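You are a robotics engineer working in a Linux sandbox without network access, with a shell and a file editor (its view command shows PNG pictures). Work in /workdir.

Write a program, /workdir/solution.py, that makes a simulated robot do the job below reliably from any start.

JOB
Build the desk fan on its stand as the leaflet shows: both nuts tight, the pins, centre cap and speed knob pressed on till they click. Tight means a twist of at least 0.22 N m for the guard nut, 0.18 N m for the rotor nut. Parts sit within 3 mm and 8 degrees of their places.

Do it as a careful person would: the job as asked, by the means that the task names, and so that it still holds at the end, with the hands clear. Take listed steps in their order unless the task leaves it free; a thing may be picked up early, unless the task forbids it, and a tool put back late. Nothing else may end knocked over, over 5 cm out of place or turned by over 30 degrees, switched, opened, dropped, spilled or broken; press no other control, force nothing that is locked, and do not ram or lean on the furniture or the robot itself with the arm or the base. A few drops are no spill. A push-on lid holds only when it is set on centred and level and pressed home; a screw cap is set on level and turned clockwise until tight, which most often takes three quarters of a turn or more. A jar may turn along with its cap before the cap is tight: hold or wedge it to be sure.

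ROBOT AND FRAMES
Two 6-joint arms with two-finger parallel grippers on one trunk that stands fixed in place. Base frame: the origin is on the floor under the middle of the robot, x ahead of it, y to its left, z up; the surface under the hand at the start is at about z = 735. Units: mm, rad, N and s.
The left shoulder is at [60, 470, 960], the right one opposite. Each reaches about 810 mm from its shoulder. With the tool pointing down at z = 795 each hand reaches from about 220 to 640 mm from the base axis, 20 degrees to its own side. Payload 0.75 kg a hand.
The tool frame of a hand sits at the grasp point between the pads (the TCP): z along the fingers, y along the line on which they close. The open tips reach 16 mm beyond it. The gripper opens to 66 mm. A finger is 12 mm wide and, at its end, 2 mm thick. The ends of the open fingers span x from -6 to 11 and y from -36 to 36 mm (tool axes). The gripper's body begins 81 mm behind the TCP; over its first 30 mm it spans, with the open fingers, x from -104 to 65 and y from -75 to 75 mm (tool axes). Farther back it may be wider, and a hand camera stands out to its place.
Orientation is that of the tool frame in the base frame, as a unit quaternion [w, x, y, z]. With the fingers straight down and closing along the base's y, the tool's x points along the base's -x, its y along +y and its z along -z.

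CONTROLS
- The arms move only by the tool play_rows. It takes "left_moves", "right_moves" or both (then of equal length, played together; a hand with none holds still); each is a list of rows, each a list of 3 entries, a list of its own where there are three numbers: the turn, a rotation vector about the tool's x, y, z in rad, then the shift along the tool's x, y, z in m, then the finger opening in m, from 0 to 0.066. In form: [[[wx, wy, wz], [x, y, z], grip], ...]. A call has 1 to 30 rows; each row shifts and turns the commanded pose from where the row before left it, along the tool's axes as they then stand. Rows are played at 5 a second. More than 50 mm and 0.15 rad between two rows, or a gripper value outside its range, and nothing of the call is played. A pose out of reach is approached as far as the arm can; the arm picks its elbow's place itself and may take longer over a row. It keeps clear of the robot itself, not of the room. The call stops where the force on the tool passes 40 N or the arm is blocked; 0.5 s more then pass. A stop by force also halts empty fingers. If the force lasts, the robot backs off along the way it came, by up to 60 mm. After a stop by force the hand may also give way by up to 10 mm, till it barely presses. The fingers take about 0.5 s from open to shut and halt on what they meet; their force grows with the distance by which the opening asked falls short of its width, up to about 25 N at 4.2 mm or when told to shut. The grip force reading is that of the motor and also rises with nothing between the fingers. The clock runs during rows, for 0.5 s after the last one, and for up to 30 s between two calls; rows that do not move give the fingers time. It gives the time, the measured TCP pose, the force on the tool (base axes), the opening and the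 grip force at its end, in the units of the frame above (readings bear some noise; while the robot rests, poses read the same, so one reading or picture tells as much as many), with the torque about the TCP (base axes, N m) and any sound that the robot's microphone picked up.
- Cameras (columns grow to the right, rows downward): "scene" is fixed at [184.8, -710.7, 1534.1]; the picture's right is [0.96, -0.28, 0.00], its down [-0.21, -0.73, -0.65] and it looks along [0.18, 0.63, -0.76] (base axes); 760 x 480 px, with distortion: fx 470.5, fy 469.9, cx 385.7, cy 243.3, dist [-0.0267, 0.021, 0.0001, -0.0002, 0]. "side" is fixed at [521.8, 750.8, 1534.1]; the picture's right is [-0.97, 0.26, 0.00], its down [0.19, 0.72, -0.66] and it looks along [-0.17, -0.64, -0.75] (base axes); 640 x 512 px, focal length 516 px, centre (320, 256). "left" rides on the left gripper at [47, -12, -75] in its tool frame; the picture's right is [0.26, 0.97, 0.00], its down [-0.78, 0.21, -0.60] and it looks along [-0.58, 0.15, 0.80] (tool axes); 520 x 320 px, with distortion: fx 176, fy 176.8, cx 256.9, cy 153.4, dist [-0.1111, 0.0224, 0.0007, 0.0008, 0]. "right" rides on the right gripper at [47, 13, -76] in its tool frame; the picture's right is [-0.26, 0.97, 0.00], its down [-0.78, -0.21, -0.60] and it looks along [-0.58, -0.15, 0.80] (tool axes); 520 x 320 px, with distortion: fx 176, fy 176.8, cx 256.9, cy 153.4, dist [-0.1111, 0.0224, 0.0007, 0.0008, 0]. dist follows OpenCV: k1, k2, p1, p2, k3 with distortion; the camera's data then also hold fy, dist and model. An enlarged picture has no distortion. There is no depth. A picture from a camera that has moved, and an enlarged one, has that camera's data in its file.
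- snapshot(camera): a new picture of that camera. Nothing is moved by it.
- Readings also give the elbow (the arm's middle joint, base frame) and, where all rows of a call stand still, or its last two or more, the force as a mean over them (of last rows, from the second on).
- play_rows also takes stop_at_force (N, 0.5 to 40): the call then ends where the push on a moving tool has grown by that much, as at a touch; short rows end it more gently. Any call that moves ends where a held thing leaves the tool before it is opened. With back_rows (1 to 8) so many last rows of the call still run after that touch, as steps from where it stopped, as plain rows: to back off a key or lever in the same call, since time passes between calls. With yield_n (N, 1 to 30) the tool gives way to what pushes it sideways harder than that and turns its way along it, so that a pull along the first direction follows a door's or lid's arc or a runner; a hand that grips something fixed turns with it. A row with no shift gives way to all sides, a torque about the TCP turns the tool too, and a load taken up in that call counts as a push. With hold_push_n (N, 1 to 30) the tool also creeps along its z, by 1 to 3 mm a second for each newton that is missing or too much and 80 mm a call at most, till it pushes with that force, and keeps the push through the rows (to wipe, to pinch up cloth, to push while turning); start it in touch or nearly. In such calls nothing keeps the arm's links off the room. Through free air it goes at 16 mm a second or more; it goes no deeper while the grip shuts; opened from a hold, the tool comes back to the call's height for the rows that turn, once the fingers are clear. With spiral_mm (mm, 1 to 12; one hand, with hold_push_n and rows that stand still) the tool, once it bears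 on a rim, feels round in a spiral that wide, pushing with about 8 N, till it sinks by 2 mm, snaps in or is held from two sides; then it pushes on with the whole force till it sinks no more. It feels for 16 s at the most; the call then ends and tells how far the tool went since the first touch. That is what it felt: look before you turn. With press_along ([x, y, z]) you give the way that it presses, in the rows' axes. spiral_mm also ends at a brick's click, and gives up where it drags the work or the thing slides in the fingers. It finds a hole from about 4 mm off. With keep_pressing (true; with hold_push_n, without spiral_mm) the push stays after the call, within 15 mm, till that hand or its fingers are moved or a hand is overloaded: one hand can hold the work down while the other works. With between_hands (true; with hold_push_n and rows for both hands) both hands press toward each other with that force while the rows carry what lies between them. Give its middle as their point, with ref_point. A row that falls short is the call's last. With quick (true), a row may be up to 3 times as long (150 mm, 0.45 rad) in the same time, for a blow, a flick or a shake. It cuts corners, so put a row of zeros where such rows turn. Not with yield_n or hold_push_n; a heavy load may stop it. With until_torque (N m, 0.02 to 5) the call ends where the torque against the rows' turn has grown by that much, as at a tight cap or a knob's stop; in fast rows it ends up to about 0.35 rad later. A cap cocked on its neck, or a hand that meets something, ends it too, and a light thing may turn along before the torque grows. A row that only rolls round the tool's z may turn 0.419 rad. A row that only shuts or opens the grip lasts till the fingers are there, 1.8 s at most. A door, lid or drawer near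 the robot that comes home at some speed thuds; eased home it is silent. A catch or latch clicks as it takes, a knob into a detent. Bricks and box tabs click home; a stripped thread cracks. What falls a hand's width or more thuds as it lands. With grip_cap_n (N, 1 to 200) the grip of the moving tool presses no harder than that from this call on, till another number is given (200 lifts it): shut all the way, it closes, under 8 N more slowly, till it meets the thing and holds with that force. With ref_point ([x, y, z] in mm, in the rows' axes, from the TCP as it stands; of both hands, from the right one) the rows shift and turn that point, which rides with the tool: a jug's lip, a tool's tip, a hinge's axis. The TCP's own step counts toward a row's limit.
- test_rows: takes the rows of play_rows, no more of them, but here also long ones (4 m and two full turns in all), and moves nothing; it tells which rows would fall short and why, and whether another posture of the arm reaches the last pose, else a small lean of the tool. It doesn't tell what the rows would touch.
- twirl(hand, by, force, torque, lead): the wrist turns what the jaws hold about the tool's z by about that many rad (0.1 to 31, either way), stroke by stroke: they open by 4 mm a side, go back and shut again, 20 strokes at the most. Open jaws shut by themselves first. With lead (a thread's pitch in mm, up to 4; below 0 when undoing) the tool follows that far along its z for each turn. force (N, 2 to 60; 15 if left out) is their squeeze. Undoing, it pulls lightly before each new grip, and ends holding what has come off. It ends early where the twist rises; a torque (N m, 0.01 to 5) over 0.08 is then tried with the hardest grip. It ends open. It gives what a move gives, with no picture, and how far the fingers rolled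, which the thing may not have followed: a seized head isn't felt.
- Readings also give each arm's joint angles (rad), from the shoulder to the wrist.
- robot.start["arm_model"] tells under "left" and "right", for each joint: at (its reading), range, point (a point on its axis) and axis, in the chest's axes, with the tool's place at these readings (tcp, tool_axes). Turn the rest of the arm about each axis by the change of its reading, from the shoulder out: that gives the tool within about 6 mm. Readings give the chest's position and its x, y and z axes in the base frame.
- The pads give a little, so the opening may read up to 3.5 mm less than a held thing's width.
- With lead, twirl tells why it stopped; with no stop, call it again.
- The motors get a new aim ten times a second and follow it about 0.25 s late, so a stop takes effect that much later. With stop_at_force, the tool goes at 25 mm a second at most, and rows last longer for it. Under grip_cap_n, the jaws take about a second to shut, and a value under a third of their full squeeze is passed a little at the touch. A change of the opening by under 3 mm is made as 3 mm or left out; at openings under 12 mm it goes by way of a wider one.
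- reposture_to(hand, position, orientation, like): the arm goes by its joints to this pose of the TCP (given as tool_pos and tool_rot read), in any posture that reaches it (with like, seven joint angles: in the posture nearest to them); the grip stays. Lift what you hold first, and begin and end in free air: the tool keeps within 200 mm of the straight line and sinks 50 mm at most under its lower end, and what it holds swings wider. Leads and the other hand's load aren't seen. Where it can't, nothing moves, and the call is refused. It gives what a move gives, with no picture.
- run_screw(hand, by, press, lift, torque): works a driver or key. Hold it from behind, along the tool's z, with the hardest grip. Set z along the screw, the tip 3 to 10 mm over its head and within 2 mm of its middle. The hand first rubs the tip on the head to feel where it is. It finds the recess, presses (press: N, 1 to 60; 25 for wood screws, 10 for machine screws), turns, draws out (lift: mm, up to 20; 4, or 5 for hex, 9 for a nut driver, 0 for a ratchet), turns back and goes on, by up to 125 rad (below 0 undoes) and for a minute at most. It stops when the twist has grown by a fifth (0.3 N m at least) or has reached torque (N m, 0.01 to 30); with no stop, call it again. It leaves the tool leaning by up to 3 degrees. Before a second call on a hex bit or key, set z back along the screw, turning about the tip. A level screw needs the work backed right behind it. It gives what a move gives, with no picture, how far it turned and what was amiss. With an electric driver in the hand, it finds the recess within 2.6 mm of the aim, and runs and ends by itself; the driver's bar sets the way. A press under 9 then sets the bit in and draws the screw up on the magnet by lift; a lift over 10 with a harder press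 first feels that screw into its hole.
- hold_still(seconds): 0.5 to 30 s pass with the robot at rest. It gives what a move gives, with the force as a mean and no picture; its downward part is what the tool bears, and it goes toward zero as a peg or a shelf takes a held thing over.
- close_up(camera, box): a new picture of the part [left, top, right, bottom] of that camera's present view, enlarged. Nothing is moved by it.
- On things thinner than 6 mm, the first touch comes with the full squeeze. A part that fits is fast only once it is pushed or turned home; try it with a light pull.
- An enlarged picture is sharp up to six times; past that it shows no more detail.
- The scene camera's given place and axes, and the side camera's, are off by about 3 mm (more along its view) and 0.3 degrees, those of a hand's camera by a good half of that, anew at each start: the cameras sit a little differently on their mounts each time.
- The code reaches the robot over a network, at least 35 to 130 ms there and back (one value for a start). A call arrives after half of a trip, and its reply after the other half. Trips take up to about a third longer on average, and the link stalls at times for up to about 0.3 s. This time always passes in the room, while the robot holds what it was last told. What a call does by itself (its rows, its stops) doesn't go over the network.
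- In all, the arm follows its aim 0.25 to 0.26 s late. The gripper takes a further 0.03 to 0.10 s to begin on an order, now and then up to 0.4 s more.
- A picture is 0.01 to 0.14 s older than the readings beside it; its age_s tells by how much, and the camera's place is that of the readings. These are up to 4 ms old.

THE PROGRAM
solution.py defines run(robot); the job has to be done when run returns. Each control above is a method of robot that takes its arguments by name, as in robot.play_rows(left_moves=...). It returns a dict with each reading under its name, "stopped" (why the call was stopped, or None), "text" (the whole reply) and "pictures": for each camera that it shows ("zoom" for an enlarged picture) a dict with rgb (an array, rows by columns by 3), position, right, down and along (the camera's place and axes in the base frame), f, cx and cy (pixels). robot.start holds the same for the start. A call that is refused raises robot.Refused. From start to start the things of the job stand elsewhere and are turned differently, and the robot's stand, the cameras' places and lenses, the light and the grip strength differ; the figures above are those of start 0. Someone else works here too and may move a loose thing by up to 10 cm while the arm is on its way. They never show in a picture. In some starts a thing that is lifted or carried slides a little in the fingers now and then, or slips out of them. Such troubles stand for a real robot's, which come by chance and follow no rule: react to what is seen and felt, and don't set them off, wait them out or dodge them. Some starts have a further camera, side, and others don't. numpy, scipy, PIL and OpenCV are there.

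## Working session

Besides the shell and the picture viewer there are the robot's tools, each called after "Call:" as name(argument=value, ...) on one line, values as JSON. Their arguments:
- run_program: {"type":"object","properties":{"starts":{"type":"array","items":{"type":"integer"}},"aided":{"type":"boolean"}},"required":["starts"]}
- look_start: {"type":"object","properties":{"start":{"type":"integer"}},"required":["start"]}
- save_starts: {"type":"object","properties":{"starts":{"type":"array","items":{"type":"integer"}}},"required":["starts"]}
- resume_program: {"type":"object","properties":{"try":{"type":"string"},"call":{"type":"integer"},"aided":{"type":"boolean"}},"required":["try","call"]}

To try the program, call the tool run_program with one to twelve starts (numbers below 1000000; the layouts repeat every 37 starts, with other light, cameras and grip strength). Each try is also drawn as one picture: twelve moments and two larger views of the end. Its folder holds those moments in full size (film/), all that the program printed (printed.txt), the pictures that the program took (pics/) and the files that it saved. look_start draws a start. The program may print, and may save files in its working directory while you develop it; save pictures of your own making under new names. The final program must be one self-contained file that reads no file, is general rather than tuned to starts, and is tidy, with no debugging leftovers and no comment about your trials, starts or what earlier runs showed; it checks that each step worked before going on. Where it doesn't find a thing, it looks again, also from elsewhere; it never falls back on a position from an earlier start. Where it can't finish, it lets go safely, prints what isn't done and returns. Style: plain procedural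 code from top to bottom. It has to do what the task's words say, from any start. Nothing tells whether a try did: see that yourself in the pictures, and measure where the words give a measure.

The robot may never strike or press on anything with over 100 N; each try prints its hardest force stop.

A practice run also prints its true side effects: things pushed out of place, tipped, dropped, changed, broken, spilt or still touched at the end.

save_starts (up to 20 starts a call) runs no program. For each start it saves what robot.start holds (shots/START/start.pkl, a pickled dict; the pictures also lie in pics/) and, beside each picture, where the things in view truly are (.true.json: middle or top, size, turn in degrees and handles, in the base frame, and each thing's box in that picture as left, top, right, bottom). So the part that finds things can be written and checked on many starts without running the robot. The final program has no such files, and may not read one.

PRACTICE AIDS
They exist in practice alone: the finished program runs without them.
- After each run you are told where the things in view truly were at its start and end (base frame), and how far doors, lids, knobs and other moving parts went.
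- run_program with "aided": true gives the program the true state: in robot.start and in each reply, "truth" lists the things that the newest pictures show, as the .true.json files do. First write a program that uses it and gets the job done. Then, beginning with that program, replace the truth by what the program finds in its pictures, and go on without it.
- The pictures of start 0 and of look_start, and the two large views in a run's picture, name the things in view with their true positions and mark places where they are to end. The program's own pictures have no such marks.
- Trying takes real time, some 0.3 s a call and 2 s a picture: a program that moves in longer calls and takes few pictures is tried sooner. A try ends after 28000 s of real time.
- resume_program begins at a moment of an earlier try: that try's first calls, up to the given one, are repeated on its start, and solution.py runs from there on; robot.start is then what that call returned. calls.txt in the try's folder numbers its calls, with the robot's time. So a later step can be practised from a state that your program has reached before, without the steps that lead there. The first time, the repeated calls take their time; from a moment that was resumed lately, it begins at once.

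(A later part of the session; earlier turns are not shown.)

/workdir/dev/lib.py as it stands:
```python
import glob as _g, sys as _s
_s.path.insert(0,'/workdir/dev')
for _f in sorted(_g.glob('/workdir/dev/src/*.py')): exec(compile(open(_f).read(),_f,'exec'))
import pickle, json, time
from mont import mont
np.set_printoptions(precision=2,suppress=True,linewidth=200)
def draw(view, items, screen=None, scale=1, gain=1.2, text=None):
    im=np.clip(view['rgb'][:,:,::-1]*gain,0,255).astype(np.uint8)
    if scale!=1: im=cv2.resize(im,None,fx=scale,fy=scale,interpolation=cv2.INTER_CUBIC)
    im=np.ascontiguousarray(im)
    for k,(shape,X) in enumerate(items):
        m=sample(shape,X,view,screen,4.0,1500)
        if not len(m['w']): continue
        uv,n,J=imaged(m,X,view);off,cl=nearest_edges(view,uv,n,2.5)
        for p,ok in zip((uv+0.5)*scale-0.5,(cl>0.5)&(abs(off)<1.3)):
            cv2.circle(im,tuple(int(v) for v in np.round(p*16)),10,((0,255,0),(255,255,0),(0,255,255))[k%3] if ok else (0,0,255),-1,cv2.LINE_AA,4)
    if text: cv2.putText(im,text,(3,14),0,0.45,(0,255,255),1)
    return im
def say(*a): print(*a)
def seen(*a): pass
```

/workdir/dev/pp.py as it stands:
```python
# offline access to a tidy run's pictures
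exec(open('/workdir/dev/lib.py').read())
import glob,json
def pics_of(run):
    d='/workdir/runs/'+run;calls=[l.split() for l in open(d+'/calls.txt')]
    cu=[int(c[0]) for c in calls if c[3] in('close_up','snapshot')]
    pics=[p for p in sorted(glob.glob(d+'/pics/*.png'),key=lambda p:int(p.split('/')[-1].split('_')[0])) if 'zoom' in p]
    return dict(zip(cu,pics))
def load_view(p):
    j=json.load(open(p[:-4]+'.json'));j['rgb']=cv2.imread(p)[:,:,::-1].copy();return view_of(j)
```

```bash
cd /workdir && cat dev/src/80_mounting.py; cat dev/src/45_belief.py
```

```text
# ---------------------------------------------------------------- mounting a part

# kind: the part that takes it, and its heights on the stand where it meets something narrow
FITS = {"knob": ("stand", 28.2), "rear guard": ("stand", 97.7), "guard nut": ("stand", 109.5),
        "spacer": ("stand", 167, 136.4), "hub": ("stand", 167, 136.4), "blade": ("hub", 138.9),
        "cover": ("stand", 167, 155), "rotor nut": ("stand", 167), "front guard": ("rear guard", 139),
        "pin": ("front guard", 158.8), "cap": ("front guard", 201.3)}
HOVER = {"rear guard": 85, "guard nut": 50}  # how high they come in, so as to be over the shaft
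FIRMLY = (7, 11, 15, 19, 23, 27, 30, 33)  # N
IN_THE_GRIP = {"knob": FIRMLY[:5], "cap": FIRMLY[:5], "pin": FIRMLY[:1]}  # what they bear without slipping
NO_FEELING = ("rear guard", "guard nut")  # feeling round would tip the loose guard or jolt it off its square
WITH_THE_TIPS = {"knob": FIRMLY, "cap": FIRMLY, "pin": FIRMLY, "blade": FIRMLY[:2]}


def fan_for(kind):
    """The stand's frame as the part that takes this kind shows it."""
    base = FITS[kind][0]
    return where(base) @ upright(z=-SEATS.get(base, 0))


def height_of(name):
    return (inv(fan_for(NODES[name]["kind"])) @ where(name))[2, 3]


def open_seats(name):
    kind = NODES[name]["kind"]
    seats = seats_for(kind)
    for other in mounted():
        if other != name and NODES[other]["kind"] == kind:
            seats = seats[norm((fan_for(kind) @ seats - where(other))[:, :3, 3], axis=1) > 12]
    return seats


def tool_for(name, seat, height):
    """The tool's pose that holds the part over its seat, at this height on the stand."""
    return fan_for(NODES[name]["kind"]) @ raised(seat, height - seat[2, 3]) @ inv(NODES[name]["pose"])


def look_at_fan(cameras, *names):
    """Looks how the stand has shifted, and at its outer guard and these parts. Gives those that it saw."""
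    loosen("stand", on_top(1, 0.5))
    guard = [name for name in mounted() if name in GUARDS][-1:]
    for last in (False, True):
        found = [look(camera, "stand", on_top(4, 4), on_top(10, 15), least=0.66) for camera in cameras]
        if any(found) or last or not any(search_near(c, "stand", 45, 0.68) for c in cameras if c not in HANDS):
            break
    return [name for camera, name in itertools.product(cameras, dict.fromkeys(guard + list(names)))
            if name != "stand" and look(camera, name, *[] if any(found) else [on_top(2, 1.5)])]


def nearest_seat(name):
    seats = open_seats(name)
    misses = fan_for(NODES[name]["kind"]) @ seats - where(name)
    return seats[norm(misses[:, :3] * [30, 30, 30, 1], axis=(1, 2)).argmin()]


def off_seat(name):
    """How far the part is from the nearest seat: mm sideways, mm too high, and degrees."""
    miss = inv(fan_for(NODES[name]["kind"]) @ nearest_seat(name)) @ where(name)
    angle = lean_of(miss) if NODES[name]["kind"] in ROUND else norm(rotvec(miss))
    return norm(miss[:2, 3]), miss[2, 3], angle / DEG


def suppose_in_place(name, parent):
    """For a part that has left the fingers at its place: it most likely stands in there."""
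    kind = NODES[name]["kind"]
    base = FITS[kind][0]
    put_node(name, base, inv(where(base)) @ fan_for(kind) @ raised(nearest_seat(name), 3), spread((1, 1, 3), 3))
    hang(name, parent)


def bring(name):
    """Fetches the part and holds it over its place. Gives the hand and the seat."""
    kind = NODES[name]["kind"]
    (base, gate, *_), seats = FITS[kind], open_seats(name)
    proud = 4 * (kind == "pin")  # the fingers leave a pin before it is pressed home
    way = fetch(name, raised(fan_for(kind) @ seats, proud), gate - SEATS[kind] - proud + 22, kind in TIGHT)
    hand, seat = way["hand"], seats[way["index"]]
    JOB.brought = dict(NODES[name], parent=base, pose=inv(where(base)) @ fan_for(kind) @ seat)
    for rise in (HOVER.get(kind, 25), 0):
        above = column(hand, tool_for(name, seat, gate + 18), rise)
        if not above:
            raise Trouble(f"out of the {hand} arm's reach")
        travel(hand, true_tool(hand, above[-1]))
        check_load(hand, name)
        look_at_fan([*fixed_cameras(), hand], base, name)
    return hand, seat


def line_up(hand, name, seat, gate):
    """Holds the part just over its way in."""
    if height_of(name) < gate + 3:
        slide_to(hand, raised(where(hand), gate + 9 - height_of(name)), 4)
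    if not body_has_room(hand, tool_for(name, seat, seat[2, 3] + 4)):
        raise Trouble(f"the {name} has turned too far in the fingers")
    slide_to(hand, tool_for(name, seat, gate + 6), 5, rest=1)
    check_load(hand, name)
    look_at_fan([hand], FITS[NODES[name]["kind"]][0])
    settle(hand, tool_for(name, seat, gate + 2.5), (0.6, 1.2, 0.8), NODES[name]["pose"][:3, 3])
    say("lined up", off_seat(name)[0] < 0.7, rel(name))  # dev


def press_down(hand, name, forces, height):
    press(hand, NODES[name]["pose"][:3, 3], forces, height_of(name) - height)


def feel_round(hand):
    """Feels in a spiral for the way in."""
    arm, down = ARMS[hand], (-where(hand)[2, :3]).tolist()
    if not send(hand, [arm["aim"]] * 5, hold_push_n=8, spiral_mm=3, press_along=down)["stopped"]:
        send(hand, [arm["aim"]] * 8, hold_push_n=1, press_along=down)
        arm["aim"] = arm["q"] + SAG


def enter(hand, name, seat, gate):
    """Gets the part past a narrow place."""
    inside = max(gate - 2.5, seat[2, 3] + 1.5)
    for _ in range(4):
        line_up(hand, name, seat, gate)
        push_to(hand, tool_for(name, seat, max(gate - 5.5, seat[2, 3] - 2)), 2)
        say("pushed", rel(name))  # dev
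        press_down(hand, name, (4,), inside)
        if height_of(name) > inside and not JOB.clicks and name not in NO_FEELING:
            feel_round(hand)
            say("spiral", rel(name))  # dev
            press_down(hand, name, (4,), inside)
        if JOB.clicks:
            return
        check_load(hand, name)
        look_at_fan([hand], FITS[NODES[name]["kind"]][0])
        aside, _, angle = off_seat(name)
        say("load", rel(name), np.array(off_seat(name)))  # dev
        if height_of(name) < inside + 0.5 and aside < 3 + max(inside - height_of(name), 0) / 4 and angle < 9:
            return
    raise Trouble(f"the {name} does not go in")


def release(hand, name):
    """Leaves the part on the fan. The fingers open wide at the rear guard, so as not to draw its rim up with them."""
    bear(hand, 0)
    let_go(hand, name, FITS[NODES[name]["kind"]][0], 24 if name == "rear guard" else 10)
    if off_seat(name)[1] < -2:
        suppose_in_place(name, NODES[name]["parent"])


def is_home(name):
    kind = NODES[name]["kind"]
    return JOB.clicks > 0 if kind in CLICKING else kind in TIGHT or (np.abs(off_seat(name)) < (2.4, 1.8, 6.5)).all()


def check_seat(hand, name):
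    """Looks whether the part sits as it should, unless a click or its twist has shown that. One that can be pressed
    home afterwards only has to stand in its place."""
    kind = NODES[name]["kind"]
    base = FITS[kind][0]
    loosen(name, spread((0.5, 0.5, 2), 1))
    look_at_fan([*fixed_cameras(), hand], base)
    found = [look(camera, name, spread(3, 6)) for camera in (hand, *fixed_cameras())]
    say("DONE", rel(name), np.array(off_seat(name)), [bool(f) for f in found])  # dev
    in_place = is_home(name) or kind in WITH_THE_TIPS and (np.abs(off_seat(name)) < (3, 9, 12)).all()
    if not (JOB.clicks or kind in TIGHT or any(found) and in_place):
        hang(name, None)
        raise Trouble(f"the {name} does not sit right")
    if is_home(name):
        seat = inv(where(base)) @ fan_for(kind) @ nearest_seat(name)
        pin_down(name, base, seat, spread((0.4, 0.4, 1), (0.7, 0.7, 1e3 if kind in ROUND else 1.5)))


def top_of(name):
    return frame(apply(where(name), (0, 0, shape_of(name)["edges"][:, 2].max())))


def press_home(name):
    """Presses on the middle of the part with the shut fingertips."""
    hand, touch = easiest_approach(name, top_of(name), NAIL, 0)
    park(other_hand(hand))
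    travel(hand, raised(top_of(name) @ touch, 20), 0)
    look_at_fan([hand], name)
    slide_to(hand, raised(top_of(name) @ touch, 3.5), 5)
    settle(hand, raised(top_of(name) @ touch, 3.5), (0.9, 1.5, 3), NAIL)
    push_to(hand, raised(top_of(name) @ touch, -2))
    say("down", apply(where(hand), NAIL) - top_of(name)[:3, 3])  # dev
    JOB.tried.append((hand, where(hand)))
    press(hand, NAIL, WITH_THE_TIPS[NODES[name]["kind"]], off_seat(name)[1] + 6, top_of(name)[:3, 3])
    bear(hand, 0)
    draw_up(hand, 30)
    loosen(name, spread((0, 0, 4), 2))
    return hand


def push_down(hand, name, seat):
    """Pushes the part to its seat. Where it binds, the hand eases off and centres it anew."""
    kind = NODES[name]["kind"]
    for _ in range(3):
        push_to(hand, tool_for(name, seat, SEATS[kind] - 1))
        say("down", rel(name))  # dev
        if kind in CLICKING or height_of(name) < SEATS[kind] + 6:
            break
        push_to(hand, tool_for(name, seat, height_of(name) + 1))
        say("eased", rel(name))  # dev
    press_down(hand, name, IN_THE_GRIP.get(kind, (3, 7)), SEATS[kind] + (-2.5 if kind in CLICKING else 0.7))


def put_on(name):
    kind = NODES[name]["kind"]
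    hand, seat = bring(name)
    for gate in FITS[kind][1:]:
        if gate == FITS[kind][1] or height_of(name) > gate - 2.5:
            enter(hand, name, seat, gate)
    if not JOB.clicks and (kind in CLICKING or height_of(name) > SEATS[kind] + 1.2):
        push_down(hand, name, seat)
    if kind == "front guard":  # its lugs have to lie right over those of the rear guard
        settle(hand, tool_for(name, seat, SEATS[kind] + 1), (0.6, 1, 0.4), NODES[name]["pose"][:3, 3])
    if kind == "pin" and not JOB.clicks and height_of(name) > SEATS[kind] + 5.5:  # it may stand on the lower lug
        feel_round(hand)
        say("spiral", rel(name))  # dev
    release(hand, name)
    check_seat(hand, name)


def fit_on(name):
    clicking = NODES[name]["kind"] in CLICKING
    if not (clicking and name in mounted()):
        put_on(name)
    for _ in range(2):
        if not is_home(name):
            check_seat(press_home(name), name)
    if not is_home(name):
        if not clicking or off_seat(name)[1] > 4.5:  # it has not caught yet, so it can be taken off again
            hang(name, None)
        raise Trouble(f"the {name} does not go home")


# ---------------------------------------------------------------- where everything is: one Kalman filter
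# Each node has a pose in its parent's frame (None is the room). A hand hangs on its arm's six unknown joint
# offsets, a hand camera and a held part on the hand, and a mounted part on the stand.

SLACK = spread(0.8, 0.2)  # what the joint offsets leave unexplained
SLACK_FADES = 0.7  # rad of joint travel


def add_node(name, parent, pose, cov, **more):
    NODES[name] = {"parent": parent, "pose": pose, "slot": slice(len(JOB.cov), len(JOB.cov) + 6), **more}
    JOB.cov = block_diag(JOB.cov, cov)


def put_node(name, parent, pose, cov):
    """Forgets what was known of the node and begins anew."""
    node = NODES[name]
    node.update(parent=parent, pose=pose)
    JOB.cov[node["slot"]], JOB.cov[:, node["slot"]] = 0, 0
    JOB.cov[node["slot"], node["slot"]] = cov


def located(name):
    """A node's pose in the room, and how the filter's state nudges it."""
    if name is None:
        return np.eye(4), np.zeros((6, len(JOB.cov)))
    node = NODES[name]
    outer, A = located(node["parent"])
    if "hand" in node:
        q = ARMS[node["hand"]]["q"] + node["pose"]
        A[:, node["slot"]] = jacobian(node["hand"], q)
        return tool_at(node["hand"], q), A
    X = outer @ node["pose"]
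    A = lever(X[:3, 3] - outer[:3, 3]) @ A
    A[:, node["slot"]] += block_diag(outer[:3, :3], outer[:3, :3])
    return X, A


def where(name):
    return located(name)[0]


def relative(name, other):
    """A node's pose in the room, and how the state nudges it against the other node."""
    (X, A), (Y, B) = located(name), located(other)
    return X, A - lever(X[:3, 3] - Y[:3, 3]) @ B


def learn(A, info, pull):
    """Takes in a measurement of the nudge A @ state, given as its information and information times value."""
    gain = JOB.cov @ A.T @ np.linalg.inv(np.eye(6) + info @ A @ JOB.cov @ A.T)
    step = gain @ pull
    JOB.cov = JOB.cov - gain @ info @ A @ JOB.cov
    JOB.cov = (JOB.cov + JOB.cov.T) / 2
    for node in NODES.values():
        part = step[node["slot"]]
        node["pose"] = node["pose"] + part if "hand" in node else nudged(node["pose"], part)


def pin_down(name, other, pose, cov):
    """Takes in that a node stands at pose in the other's frame, within cov in that frame's axes."""
    (X, A), Y = relative(name, other), where(other)
    info = np.linalg.inv(turned(cov, Y[:3, :3]))
    learn(A, info, info @ gap(X, Y @ pose))


def hang(name, parent):
    """From now on the node rides with this parent."""
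    (X, A), Y, slot = relative(name, parent), where(parent), NODES[name]["slot"]
    F = np.eye(len(JOB.cov))
    F[slot] = block_diag(Y[:3, :3].T, Y[:3, :3].T) @ A
    JOB.cov = F @ JOB.cov @ F.T
    NODES[name].update(parent=parent, pose=inv(Y) @ X)


def loosen(name, cov):
    """The node may have moved by cov, in its parent's axes."""
    JOB.cov[NODES[name]["slot"], NODES[name]["slot"]] += cov


def take_readings(reply):
    JOB.clicks += any(line.startswith("heard") and "snap" in line for line in reply["text"].split("\n"))
    for hand, arm in ARMS.items():
        q, rough = joints_for(hand, read_pose(reply, hand)), read_joints(reply, hand)
        q = q if abs(q - rough).max() < 0.05 else rough
        keep, node = np.exp(-norm((q - arm["q"]) * [1, 1, 1, 1, 1, 0.5]) / SLACK_FADES), NODES[hand]
        node["pose"] = nudged(np.eye(4), keep * gap(np.eye(4), node["pose"]))
        JOB.cov[node["slot"]] *= keep
        JOB.cov[:, node["slot"]] *= keep
        loosen(hand, (1 - keep ** 2) * SLACK)
        twist = read_pose(reply, hand)[:3, 2] @ reply[hand + "_torque"]
        arm.update(q=q, width=reply[hand + "_grip_width"], twist=twist)
        arm["force"] = np.array(reply[hand + "_force"])  # dev


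def begin(robot):
    JOB.robot = robot
    for hand in HANDS:
        T = read_pose(robot.start, hand)
        q = joints_for(hand, T)
        ARMS[hand] = {"q": q, "aim": q + SAG, "side": np.zeros(6), "opening": 66.0}
        at_tips = jacobian(hand, joints_for(hand, pointing((400, 150 * SIDE[hand], JOB.table + 100))))[:3] / 6
        offsets = np.linalg.inv(np.diag((np.array([2, 2, 2.5, 3, 3, 3]) * DEG) ** -2) + at_tips.T @ at_tips)
        add_node(hand + " arm", None, np.zeros(6), offsets, hand=hand)
        add_node(hand, hand + " arm", np.eye(4), SLACK)
    for name, picture in robot.start["pictures"].items():
        CAMERAS[name] = view_of(picture)
        if name in HANDS:
            mount = inv(read_pose(robot.start, name)) @ CAMERAS[name]["pose"]
            add_node(name + " camera", name, mount, spread(1.8, 0.2))
        else:
            add_node(name + " camera", None, CAMERAS[name]["pose"], spread(4, 0.3))
    take_readings(robot.start)
```

```bash
cd /workdir && export OMP_NUM_THREADS=1 && sed -e 's/060_/061_/' -e 's/^S=\[[0-9,]*\]/S=[537,558,603,641,679,719,758,797,843,883,895,963]/' /tmp/e.py > /tmp/e61.py && python /tmp/e61.py; ls runs | tail -30
```

```text
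537 2 [(5, 16), (47, 20), (135, 28), (286, 13), (637, 13), (651, 13), (685, 12), (707, 13), (721, 13), (750, 12), (789, 13), (803, 13), (836, 12), (859, 13), (873, 13), (910, 12), (1252, 12)]
558 2 [(5, 16), (47, 20), (240, 13), (623, 13), (637, 13), (665, 12), (686, 13), (700, 13), (734, 12), (756, 13), (770, 13), (798, 12), (838, 13), (852, 13), (880, 12), (1302, 12)]
603 2 [(5, 16), (45, 20), (239, 13), (605, 13), (619, 13), (647, 12), (669, 13), (683, 13), (714, 12), (735, 13), (749, 13), (780, 12), (822, 13), (836, 13), (864, 12), (1223, 12), (1499, 15)]
641 2 [(5, 16), (47, 20), (248, 13), (613, 13), (627, 13), (661, 12), (686, 12), (707, 13), (721, 13), (749, 12), (767, 14), (791, 13), (805, 13), (839, 12), (861, 13), (875, 13), (909, 12), (948, 13), (962, 13), (992, 12), (1347, 12)]
679 2 [(5, 16), (47, 30), (201, 13), (553, 13), (567, 13), (600, 12), (622, 13), (636, 13), (664, 12), (686, 13), (700, 13), (732, 12), (757, 13), (771, 13), (801, 12), (1125, 12)]
719 2 [(5, 26), (57, 40), (349, 13), (708, 13), (722, 13), (750, 12), (774, 13), (788, 13), (816, 12), (860, 13), (874, 13), (907, 12), (946, 13), (960, 13), (989, 12), (1356, 12)]
758 2 [(5, 16), (44, 20), (287, 13), (643, 13), (657, 13), (689, 12), (730, 13), (744, 13), (772, 12), (797, 13), (811, 13), (863, 12), (885, 13), (899, 13), (928, 12), (1266, 12)]
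797 2 [(5, 16), (47, 20), (240, 13), (627, 13), (641, 13), (671, 12), (692, 13), (706, 13), (736, 12), (758, 13), (772, 13), (800, 12), (824, 13), (838, 13), (873, 12), (1256, 12)]
843 2 [(5, 16), (46, 30), (203, 19), (232, 28), (364, 13), (721, 13), (735, 13), (767, 12), (791, 13), (805, 13), (833, 12), (858, 13), (872, 13), (906, 12), (929, 13), (943, 13), (977, 12), (1313, 12)]
883 2 [(5, 16), (47, 30), (243, 13), (594, 13), (608, 13), (644, 12), (689, 13), (703, 13), (732, 12), (774, 13), (788, 13), (816, 12), (838, 13), (852, 13), (881, 12), (1238, 12)]
895 2 [(5, 16), (46, 20), (222, 27), (287, 13), (627, 13), (641, 13), (669, 12), (690, 13), (704, 13), (732, 12), (754, 13), (768, 13), (796, 12), (817, 13), (831, 13), (859, 12), (1304, 13), (1318, 13), (1348, 12), (1371, 12), (1392, 13), (1406, 13), (1438, 12), (1463, 12), (1485, 13), (1499, 13), (1529, 12), (1552, 12), (1594, 13), (1608, 13), (1639, 12), (1662, 12), (1702, 13), (1716, 13), (1749, 12)]
963 2 [(5, 16), (47, 20), (257, 13), (623, 13), (637, 13), (672, 12), (694, 13), (708, 13), (741, 12), (769, 13), (783, 13), (812, 12), (855, 13), (869, 13), (900, 12), (1234, 12)]
057_start46
057_start48
057_start49
057_start51
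058_start48
059_start48
060_start503
060_start518
060_start541
060_start579
060_start602
060_start633
060_start668
060_start701
060_start745
060_start783
060_start840
060_start905
061_start537
061_start558
061_start603
061_start641
061_start679
061_start719
061_start758
061_start797
061_start843
061_start883
061_start895
061_start963
```

View /workdir/view/a.png

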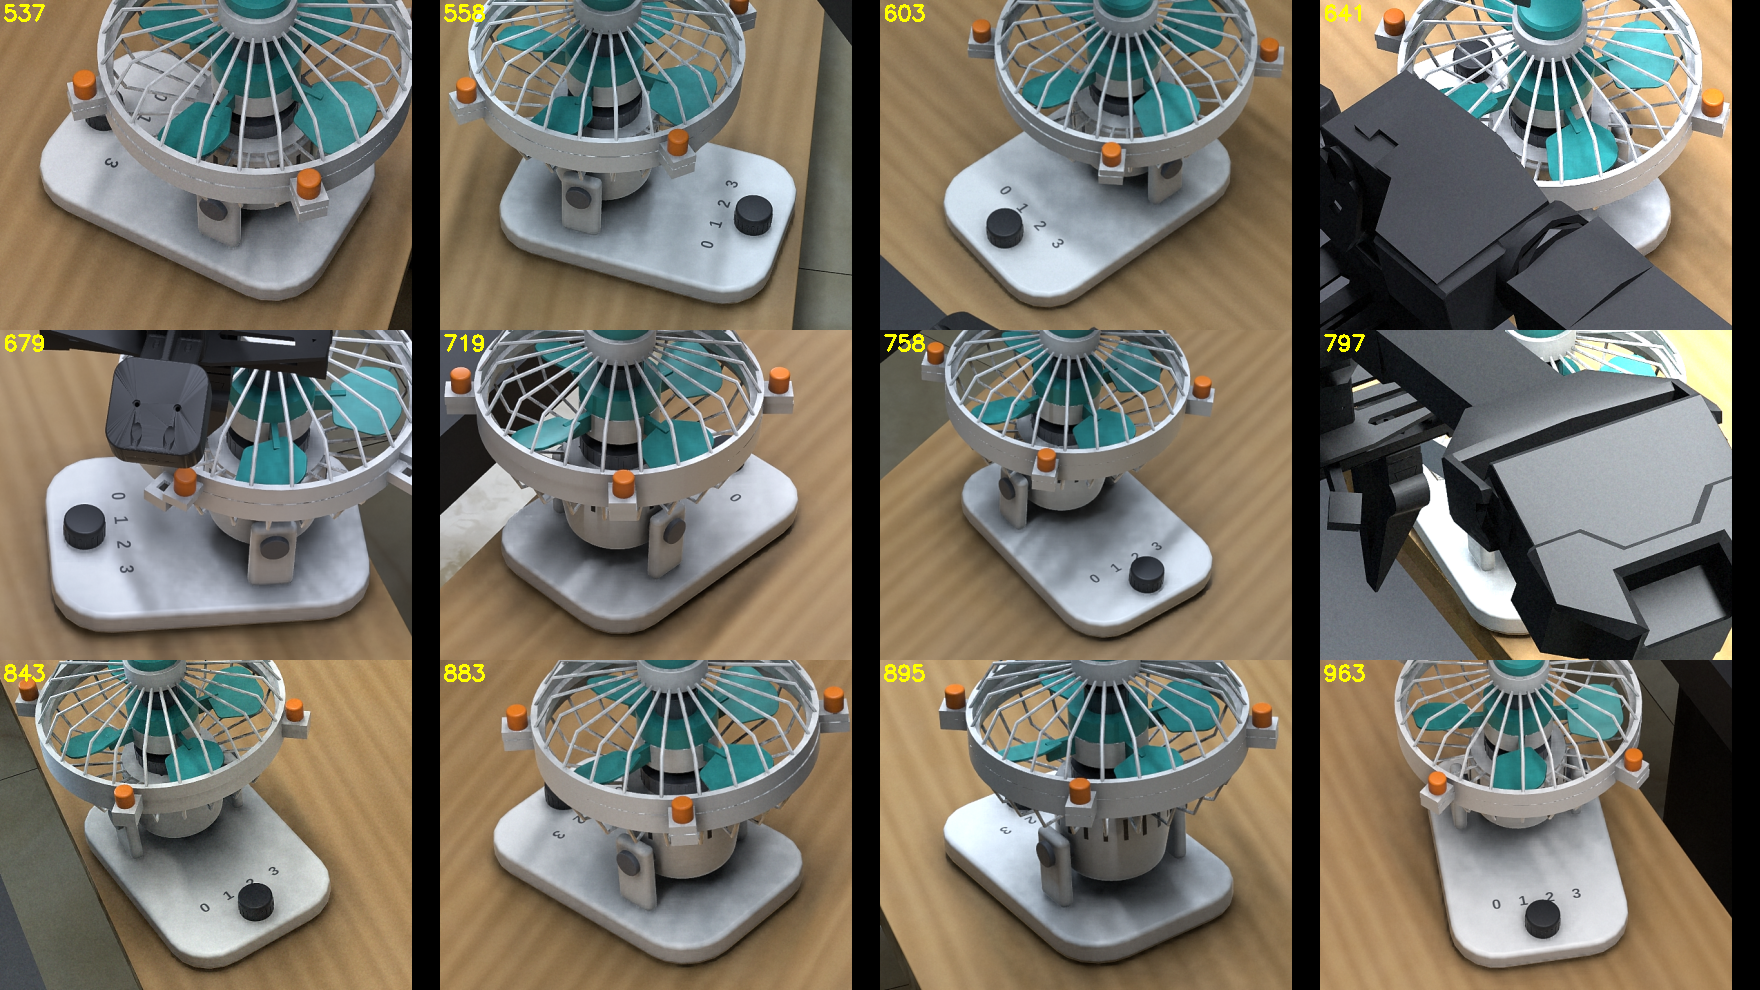

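View /workdir/view/b.png

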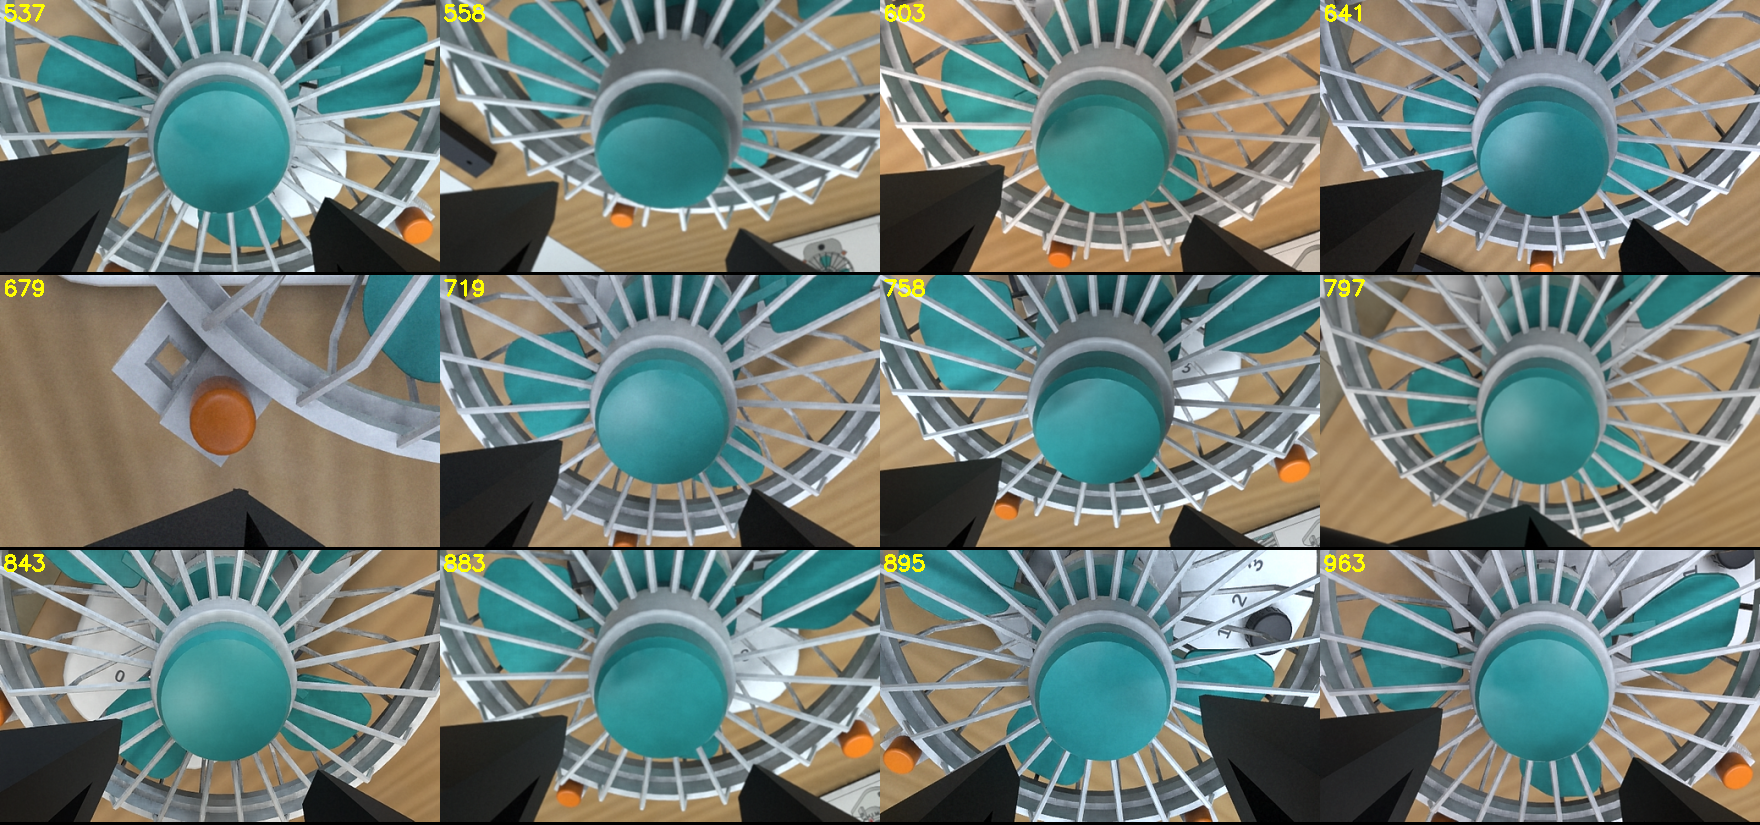

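```bash
cd /workdir && cat dev/Q; cat dev/pp.py; ls runs/061_start895; cat runs/061_start895/printed.txt; grep -n -i "force" runs/061_start895/calls.txt | grep -v "stop_at_force\|hold_push" | head; wc -l runs/061_start*/calls.txt; sed -n 1240,1250p runs/061_start895/calls.txt | cut -c1-200
```

```text
#!/usr/bin/env python
# Q run cols w h calls... -> view/a.png
import sys
exec(open('/workdir/dev/pp.py').read())
def tile(p,t,w,h):
    im=cv2.imread(p).astype(np.float32);im=np.clip(im*np.clip(120/im.mean(),1,3),0,255).astype(np.uint8)
    s=min(w/im.shape[1],h/im.shape[0]);im=cv2.resize(im,None,fx=s,fy=s,interpolation=cv2.INTER_AREA)
    o=np.zeros((h,w,3),np.uint8);o[:im.shape[0],:im.shape[1]]=im[:h,:w];cv2.putText(o,t,(3,20),0,0.7,(0,255,255),2);return o
P=pics_of(sys.argv[1]);n,w,h=map(int,sys.argv[2:5]);cs=[]
for a in sys.argv[5:]:
    x=a.split('-');cs+=[c for c in range(int(x[0]),int(x[-1])+1) if c in P]
T=[tile(P[c],'c%d'%c,w,h) for c in cs];T+=[np.zeros((h,w,3),np.uint8)]*(-len(T)%n)
cv2.imwrite('/workdir/view/a.png',np.vstack([np.hstack(T[k:k+n]) for k in range(0,len(T),n)]))
# offline access to a tidy run's pictures
exec(open('/workdir/dev/lib.py').read())
import glob,json
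def pics_of(run):
    d='/workdir/runs/'+run;calls=[l.split() for l in open(d+'/calls.txt')]
    cu=[int(c[0]) for c in calls if c[3] in('close_up','snapshot')]
    pics=[p for p in sorted(glob.glob(d+'/pics/*.png'),key=lambda p:int(p.split('/')[-1].split('_')[0])) if 'zoom' in p]
    return dict(zip(cu,pics))
def load_view(p):
    j=json.load(open(p[:-4]+'.json'));j['rgb']=cv2.imread(p)[:,:,::-1].copy();return view_of(j)
calls.txt
film
film.png
pics
printed.txt
solution.py
The fan is built.
  1707 runs/061_start537/calls.txt
  1700 runs/061_start558/calls.txt
  1679 runs/061_start603/calls.txt
  1780 runs/061_start641/calls.txt
  1935 runs/061_start679/calls.txt
  1804 runs/061_start719/calls.txt
  1720 runs/061_start758/calls.txt
  1712 runs/061_start797/calls.txt
  1765 runs/061_start843/calls.txt
  1690 runs/061_start883/calls.txt
  1766 runs/061_start895/calls.txt
  1664 runs/061_start963/calls.txt
 20922 total
1240 1011.2 s close_up
1241 1015.9 s play_rows
1242 1016.0 s close_up
1243 1016.3 s close_up
1244 1016.5 s close_up
1245 1016.8 s close_up
1246 1016.9 s close_up
1247 1017.1 s close_up
1248 1017.4 s close_up
1249 1017.6 s close_up
1250 1017.8 s close_up
```

```bash
cd /workdir && cat dev/src/70_handling.py
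```

```text
# ---------------------------------------------------------------- taking parts and putting them down

def look_closely(hand, name):
    """Looks at a part that is to be taken. One that fits badly where it should rest may lean on something."""
    found = look(hand, name, on_top(6, 20), least=0.58)
    if not found or found["match"] < 0.68:
        return look(hand, name, spread(6, (5, 5, 20)), least=0.75) or found
    return found


def look_at_load(hand, name):
    """Looks how the part sits in the fingers now. One that is held far from its middle tips more easily."""
    arm = NODES[name]["pose"][:3, 3] - TIP
    slips = [carried(spread((mm, 0.1, mm), (deg / (2 if norm(arm) > 70 else 4), deg, deg / 4)), arm)
             for mm, deg in ((0.6, 1), (2.5, 5), (5, 14))]
    loosen(name, slips[0])
    return look(hand, name, *slips[1:], least=0.55)


def check_load(hand, name):
    if ARMS[hand]["width"] < 1 or not (look_at_load(hand, name) or NODES[name].get("hidden")):
        raise Trouble(f"the {name} is not in the hand as it should be")


def is_on_table(name):
    return NODES[name]["parent"] is None and corners_of(name)[:, 2].min() < JOB.table + 10


def grasp(name, way):
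    hand, grip = way["hand"], way["grip"]
    park(other_hand(hand))
    hover = max(35, corners_of(name)[:, 2].max() - apply(where(name) @ grip, TIP)[2] + 12)
    travel(hand, raised(where(name) @ grip, hover), way["opening"])
    loosen(name, on_top(1.5, 5 * (NODES[name]["kind"] in ("pin", "blade", "hub"))))
    found = look_closely(hand, name)
    doubtful = not found or NODES[name]["kind"] == "pin" and found["match"] < 0.88
    shifted = doubtful and is_on_table(name) and search_near(hand, name, 8, 0.72)
    if shifted or not found:
        if not shifted and name != "stand":
            del NODES[name]
        raise Trouble(f"the {name} is not where it was")
    slide_to(hand, raised(where(name) @ grip, hover - 22), 8, rest=1)
    if not look(hand, name, on_top(6, 20), least=0.55):
        raise Trouble(f"the {name} is no longer where it was")
    slide_to(hand, where(name) @ grip, 5)
    settle(hand, where(name) @ grip, (1.2, 1.2, 1.5), TIP)
    if set_fingers(hand, 0, 4)["stopped"]:
        set_fingers(hand, 0, 4)
    say("grip", name, ARMS[hand]["width"], gap(where(hand), where(name) @ grip)[:3])  # dev
    if not -7 < ARMS[hand]["width"] - way["width"] < 2 or ARMS[hand]["width"] < 1:
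        raise Trouble(f"the fingers did not close on the {name}")
    hang(name, hand)
    askew = abs(wrap(np.arcsin(np.clip(grip[2, 1], -1, 1)), PI / 2)) / DEG  # the fingers may turn it square by so much
    loosen(name, spread((0.7 + askew / 8, 2, 0.4), (2 + askew / 2, 1, 3 + askew)))


def take(name, way):
    grasp(name, way)
    slide_to(way["hand"], raised(where(way["hand"]), 28), 7, rest=1)
    check_load(way["hand"], name)


def draw_up(hand, rise):
    """Raises the hand. An arm that is still pressing down needs more than one go, unless it holds something."""
    top = where(hand)[2, 3] + rise
    for _ in range(1 if held_by(hand) else 3):
        path = column(hand, where(hand), top - where(hand)[2, 3])[1:] or [ARMS[hand]["q"]]
        follow(hand, path, rest=1)
        if where(hand)[2, 3] > true_tool(hand, path[-1])[2, 3] - 8:
            break
        say("LOW", where(hand)[2, 3] - top)  # dev


def let_go(hand, name, parent, by=10):
    """Opens the fingers by so much and draws the hand up from the part, which stays with parent."""
    set_fingers(hand, min(ARMS[hand]["width"] + by, 66), 3)
    hang(name, parent)
    loosen(name, spread(1.2, 2))
    rebase(hand)
    draw_up(hand, max(corners_of(name)[:, 2].max() - apply(where(hand), TIP)[2], 0) + 22)


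def lower(hand, name, X):
    travel(hand, raised(X @ inv(NODES[name]["pose"]), 18))
    look_at_load(hand, name)
    slide_to(hand, raised(X @ inv(NODES[name]["pose"]), 5), 4, rest=1)
    push_to(hand, raised(X @ inv(NODES[name]["pose"]), -1.5))
    say("lowered", where(name)[:3, 3] - X[:3, 3])  # dev
    press(hand, NODES[name]["pose"][:3, 3], (2, 4), where(name)[2, 3] - X[2, 3] - 0.7)
    bear(hand, 0)


def put_down(hand, name, X):
    lower(hand, name, X)
    let_go(hand, name, None)
    rest_on_table(name)
    look(hand, name, on_top(6, 20))


def spot_for(hand, name, X):
    """The nearest free spot where the hand can leave its part the way it rests at X, or just over such a spot if the
    fingers stand out; None if there is none."""
    spots, detour = free_spots(name, X)
    grip, things = inv(NODES[name]["pose"]), obstacles(hand, standing(name) + JOB.planned)
    upright_grip = reach_costs(spots[:, :3, 3], (0,))[HANDS.index(hand)]
    cost = arm_cost(hand, spots @ grip, 35) + np.minimum(upright_grip, 3) + detour
    for lift, k in itertools.product((0, 3, 6, 10, 16), np.argsort(cost)[:min(200, np.isfinite(cost).sum())]):
        T = raised(spots[k], lift) @ grip
        if arm_cost(hand, T, 35) < np.inf and crowding(hand, T, min(ARMS[hand]["width"] + 12, 66), things, 35) < 6:
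            return raised(spots[k], lift)
    return None


def inspect(name):
    """Looks from close by how the part rests. If it is not to be seen there, the next search leaves that place out."""
    X = frame(corners_of(name).mean(0))
    try:
        hand, pose = easiest_approach(name, X, (-25, 0, 65), 66)
        park(other_hand(hand))
        travel(hand, X @ pose, 66)
        if not (search_near(hand, name, 12, 0.68) or look_closely(hand, name)):
            raise Trouble(f"the {name} is not where it seemed to be")
    except Trouble:
        JOB.mirages.append(X[:3, 3])
        del NODES[name]
        raise
    NODES[name]["unsure"] = False


def swings(X, T, beyond):
    """For each tool pose on the fallen part at X, the turn about the fingers' line that sets the part upright, as far
    as the hand then leans by no more than beyond."""
    line, along = T[..., :3, 1], T[..., :3, 2]
    axis = line * np.sign(np.cross(line, X[:3, 2] - 0.2 * along)[..., 2:] + 1e-9)
    return axis * np.clip(beyond - np.arcsin(np.cross(axis, along)[..., 2:]), 0, lean_of(X))


def turn_over(name, beyond):
    """Takes a fallen part with the hand leaning one way, and puts it down with the hand leaning the other way."""
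    X = where(name)
    way = easiest_grip(name, lambda grips: 4 * (abs(grips[:, 2, 1]) - norm(swings(X, X @ grips, beyond), axis=1)))
    hand, swing = way["hand"], swings(X, X @ way["grip"], beyond)
    say("TURN", name, hand, X[2, :3], norm(swing) / DEG)  # dev
    grasp(name, way)
    draw_up(hand, 30)
    for share in (1, 0.8, 0.6):
        spot = spot_for(hand, name, lowered(NODES[name]["kind"], nudged(where(name), np.r_[0, 0, 0, share * swing])))
        if spot is not None:
            put_down(hand, name, spot)
            NODES[name]["unsure"] = True
            return
    raise Trouble(f"no room to turn the {name} over")


def set_upright(name):
    """If the part may have fallen over, sees to it that it rests in its usual way."""
    for beyond in (30, 38, 38, 45, 45):
        if NODES[name].get("unsure"):
            inspect(name)
        if not has_fallen(NODES[name]["kind"], where(name)):
            return
        turn_over(name, beyond * DEG)
    raise Trouble(f"the {name} does not come upright")


def fetch(name, goals, rise, straight=False):
    """Gets the part into a hand that can take it to one of the goals, by way of the table if need be."""
    set_upright(name)
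    for k in range(4):
        way = plan(name, goals, rise, straight, relay=RELAY * (1 + k))
        say("PLAN", name, way["hand"], "cost %.2f" % way["cost"], way["final"], way["goal"][:3, 3].round(), "tilt", (np.arccos(-0.999999 * np.array([(where(name) @ way["grip"])[2, 2], (way["goal"] @ way["grip"])[2, 2]])) / DEG).round())  # dev
        if way["cost"] == np.inf:
            break
        take(name, way)
        if way["final"]:
            return way
        put_down(way["hand"], name, way["goal"])
    raise Trouble(f"no way to bring the {name} to its place")
```

```bash
cd /workdir && export OMP_NUM_THREADS=1 && ls runs/061_start895/pics | wc -l; ls runs/061_start883/pics | wc -l; grep -c close_up runs/061_start895/calls.txt; awk '{print $4}' runs/061_start895/calls.txt | sort | uniq -c; sed -n 1295,1360p runs/061_start895/calls.txt | tr '\n' ';'; echo; sed -n 1295,1360p runs/061_start883/calls.txt | tr '\n' ';'; dev/Q 061_start895 6 310 220 1300-1362
```

```text
2216
1984
1104
   1104 close_up
    662 play_rows
1295 1050.0 s close_up;1296 1050.1 s close_up;1297 1051.7 s play_rows;1298 1051.8 s close_up;1299 1053.0 s play_rows;1300 1054.6 s play_rows;1301 1056.1 s play_rows;1302 1056.2 s close_up;1303 1060.7 s play_rows;1304 1060.8 s close_up;1305 1060.9 s close_up;1306 1061.1 s close_up;1307 1061.4 s close_up;1308 1061.5 s close_up;1309 1061.8 s close_up;1310 1062.0 s close_up;1311 1062.2 s close_up;1312 1062.4 s close_up;1313 1062.7 s close_up;1314 1062.8 s close_up;1315 1063.0 s close_up;1316 1063.2 s close_up;1317 1064.5 s play_rows;1318 1064.5 s close_up;1319 1064.7 s close_up;1320 1064.9 s close_up;1321 1065.2 s close_up;1322 1065.5 s close_up;1323 1065.7 s close_up;1324 1066.0 s close_up;1325 1066.2 s close_up;1326 1066.4 s close_up;1327 1066.7 s close_up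;1328 1066.8 s close_up;1329 1067.0 s close_up;1330 1067.2 s close_up;1331 1068.7 s play_rows;1332 1068.8 s close_up;1333 1068.9 s close_up;1334 1069.1 s close_up;1335 1069.3 s close_up;1336 1070.3 s play_rows;1337 1071.1 s play_rows;1338 1072.7 s play_rows;1339 1072.7 s close_up;1340 1072.8 s close_up;1341 1073.1 s close_up;1342 1073.3 s close_up;1343 1074.8 s play_rows;1344 1076.2 s play_rows;1345 1078.0 s play_rows;1346 1079.4 s play_rows;1347 1080.5 s play_rows;1348 1080.6 s close_up;1349 1080.8 s close_up;1350 1081.1 s close_up;1351 1081.4 s close_up;1352 1081.6 s close_up;1353 1081.8 s close_up;1354 1082.0 s close_up;1355 1082.3 s close_up;1356 1082.5 s close_up;1357 1082.7 s close_up;1358 1082.8 s close_up;1359 1083.0 s close_up;1360 1087.9 s play_rows;
1295 1164.7 s close_up;1296 1164.9 s close_up;1297 1165.2 s close_up;1298 1165.4 s close_up;1299 1165.7 s close_up;1300 1165.8 s close_up;1301 1166.0 s close_up;1302 1167.5 s play_rows;1303 1167.6 s close_up;1304 1167.7 s close_up;1305 1167.9 s close_up;1306 1168.8 s play_rows;1307 1170.7 s play_rows;1308 1170.7 s close_up;1309 1170.9 s close_up;1310 1171.2 s close_up;1311 1172.9 s play_rows;1312 1174.1 s play_rows;1313 1175.5 s play_rows;1314 1176.9 s play_rows;1315 1178.1 s play_rows;1316 1178.2 s close_up;1317 1178.5 s close_up;1318 1178.7 s close_up;1319 1178.9 s close_up;1320 1179.2 s close_up;1321 1179.5 s close_up;1322 1179.7 s close_up;1323 1179.8 s close_up;1324 1180.1 s close_up;1325 1185.8 s play_rows;1326 1185.9 s close_up;1327 1186.1 s close_up;1328 1186.4 s close_up;1329 1187.8 s play_rows;1330 1188.6 s play_rows;1331 1189.8 s play_rows;1332 1190.8 s play_rows;1333 1191.8 s play_rows;1334 1193.0 s play_rows;1335 1194.6 s play_rows;1336 1195.8 s play_rows;1337 1195.9 s close_up;1338 1196.2 s close_up;1339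 1196.6 s close_up;1340 1196.8 s close_up;1341 1197.1 s close_up;1342 1197.4 s close_up;1343 1197.6 s close_up;1344 1197.7 s close_up;1345 1197.9 s close_up;1346 1207.3 s play_rows;1347 1210.8 s play_rows;1348 1210.8 s close_up;1349 1212.3 s play_rows;1350 1212.4 s close_up;1351 1213.7 s play_rows;1352 1215.2 s play_rows;1353 1216.8 s play_rows;1354 1216.9 s close_up;1355 1221.7 s play_rows;1356 1221.8 s close_up;1357 1222.0 s close_up;1358 1222.3 s close_up;1359 1222.7 s close_up;1360 1222.8 s close_up;
```

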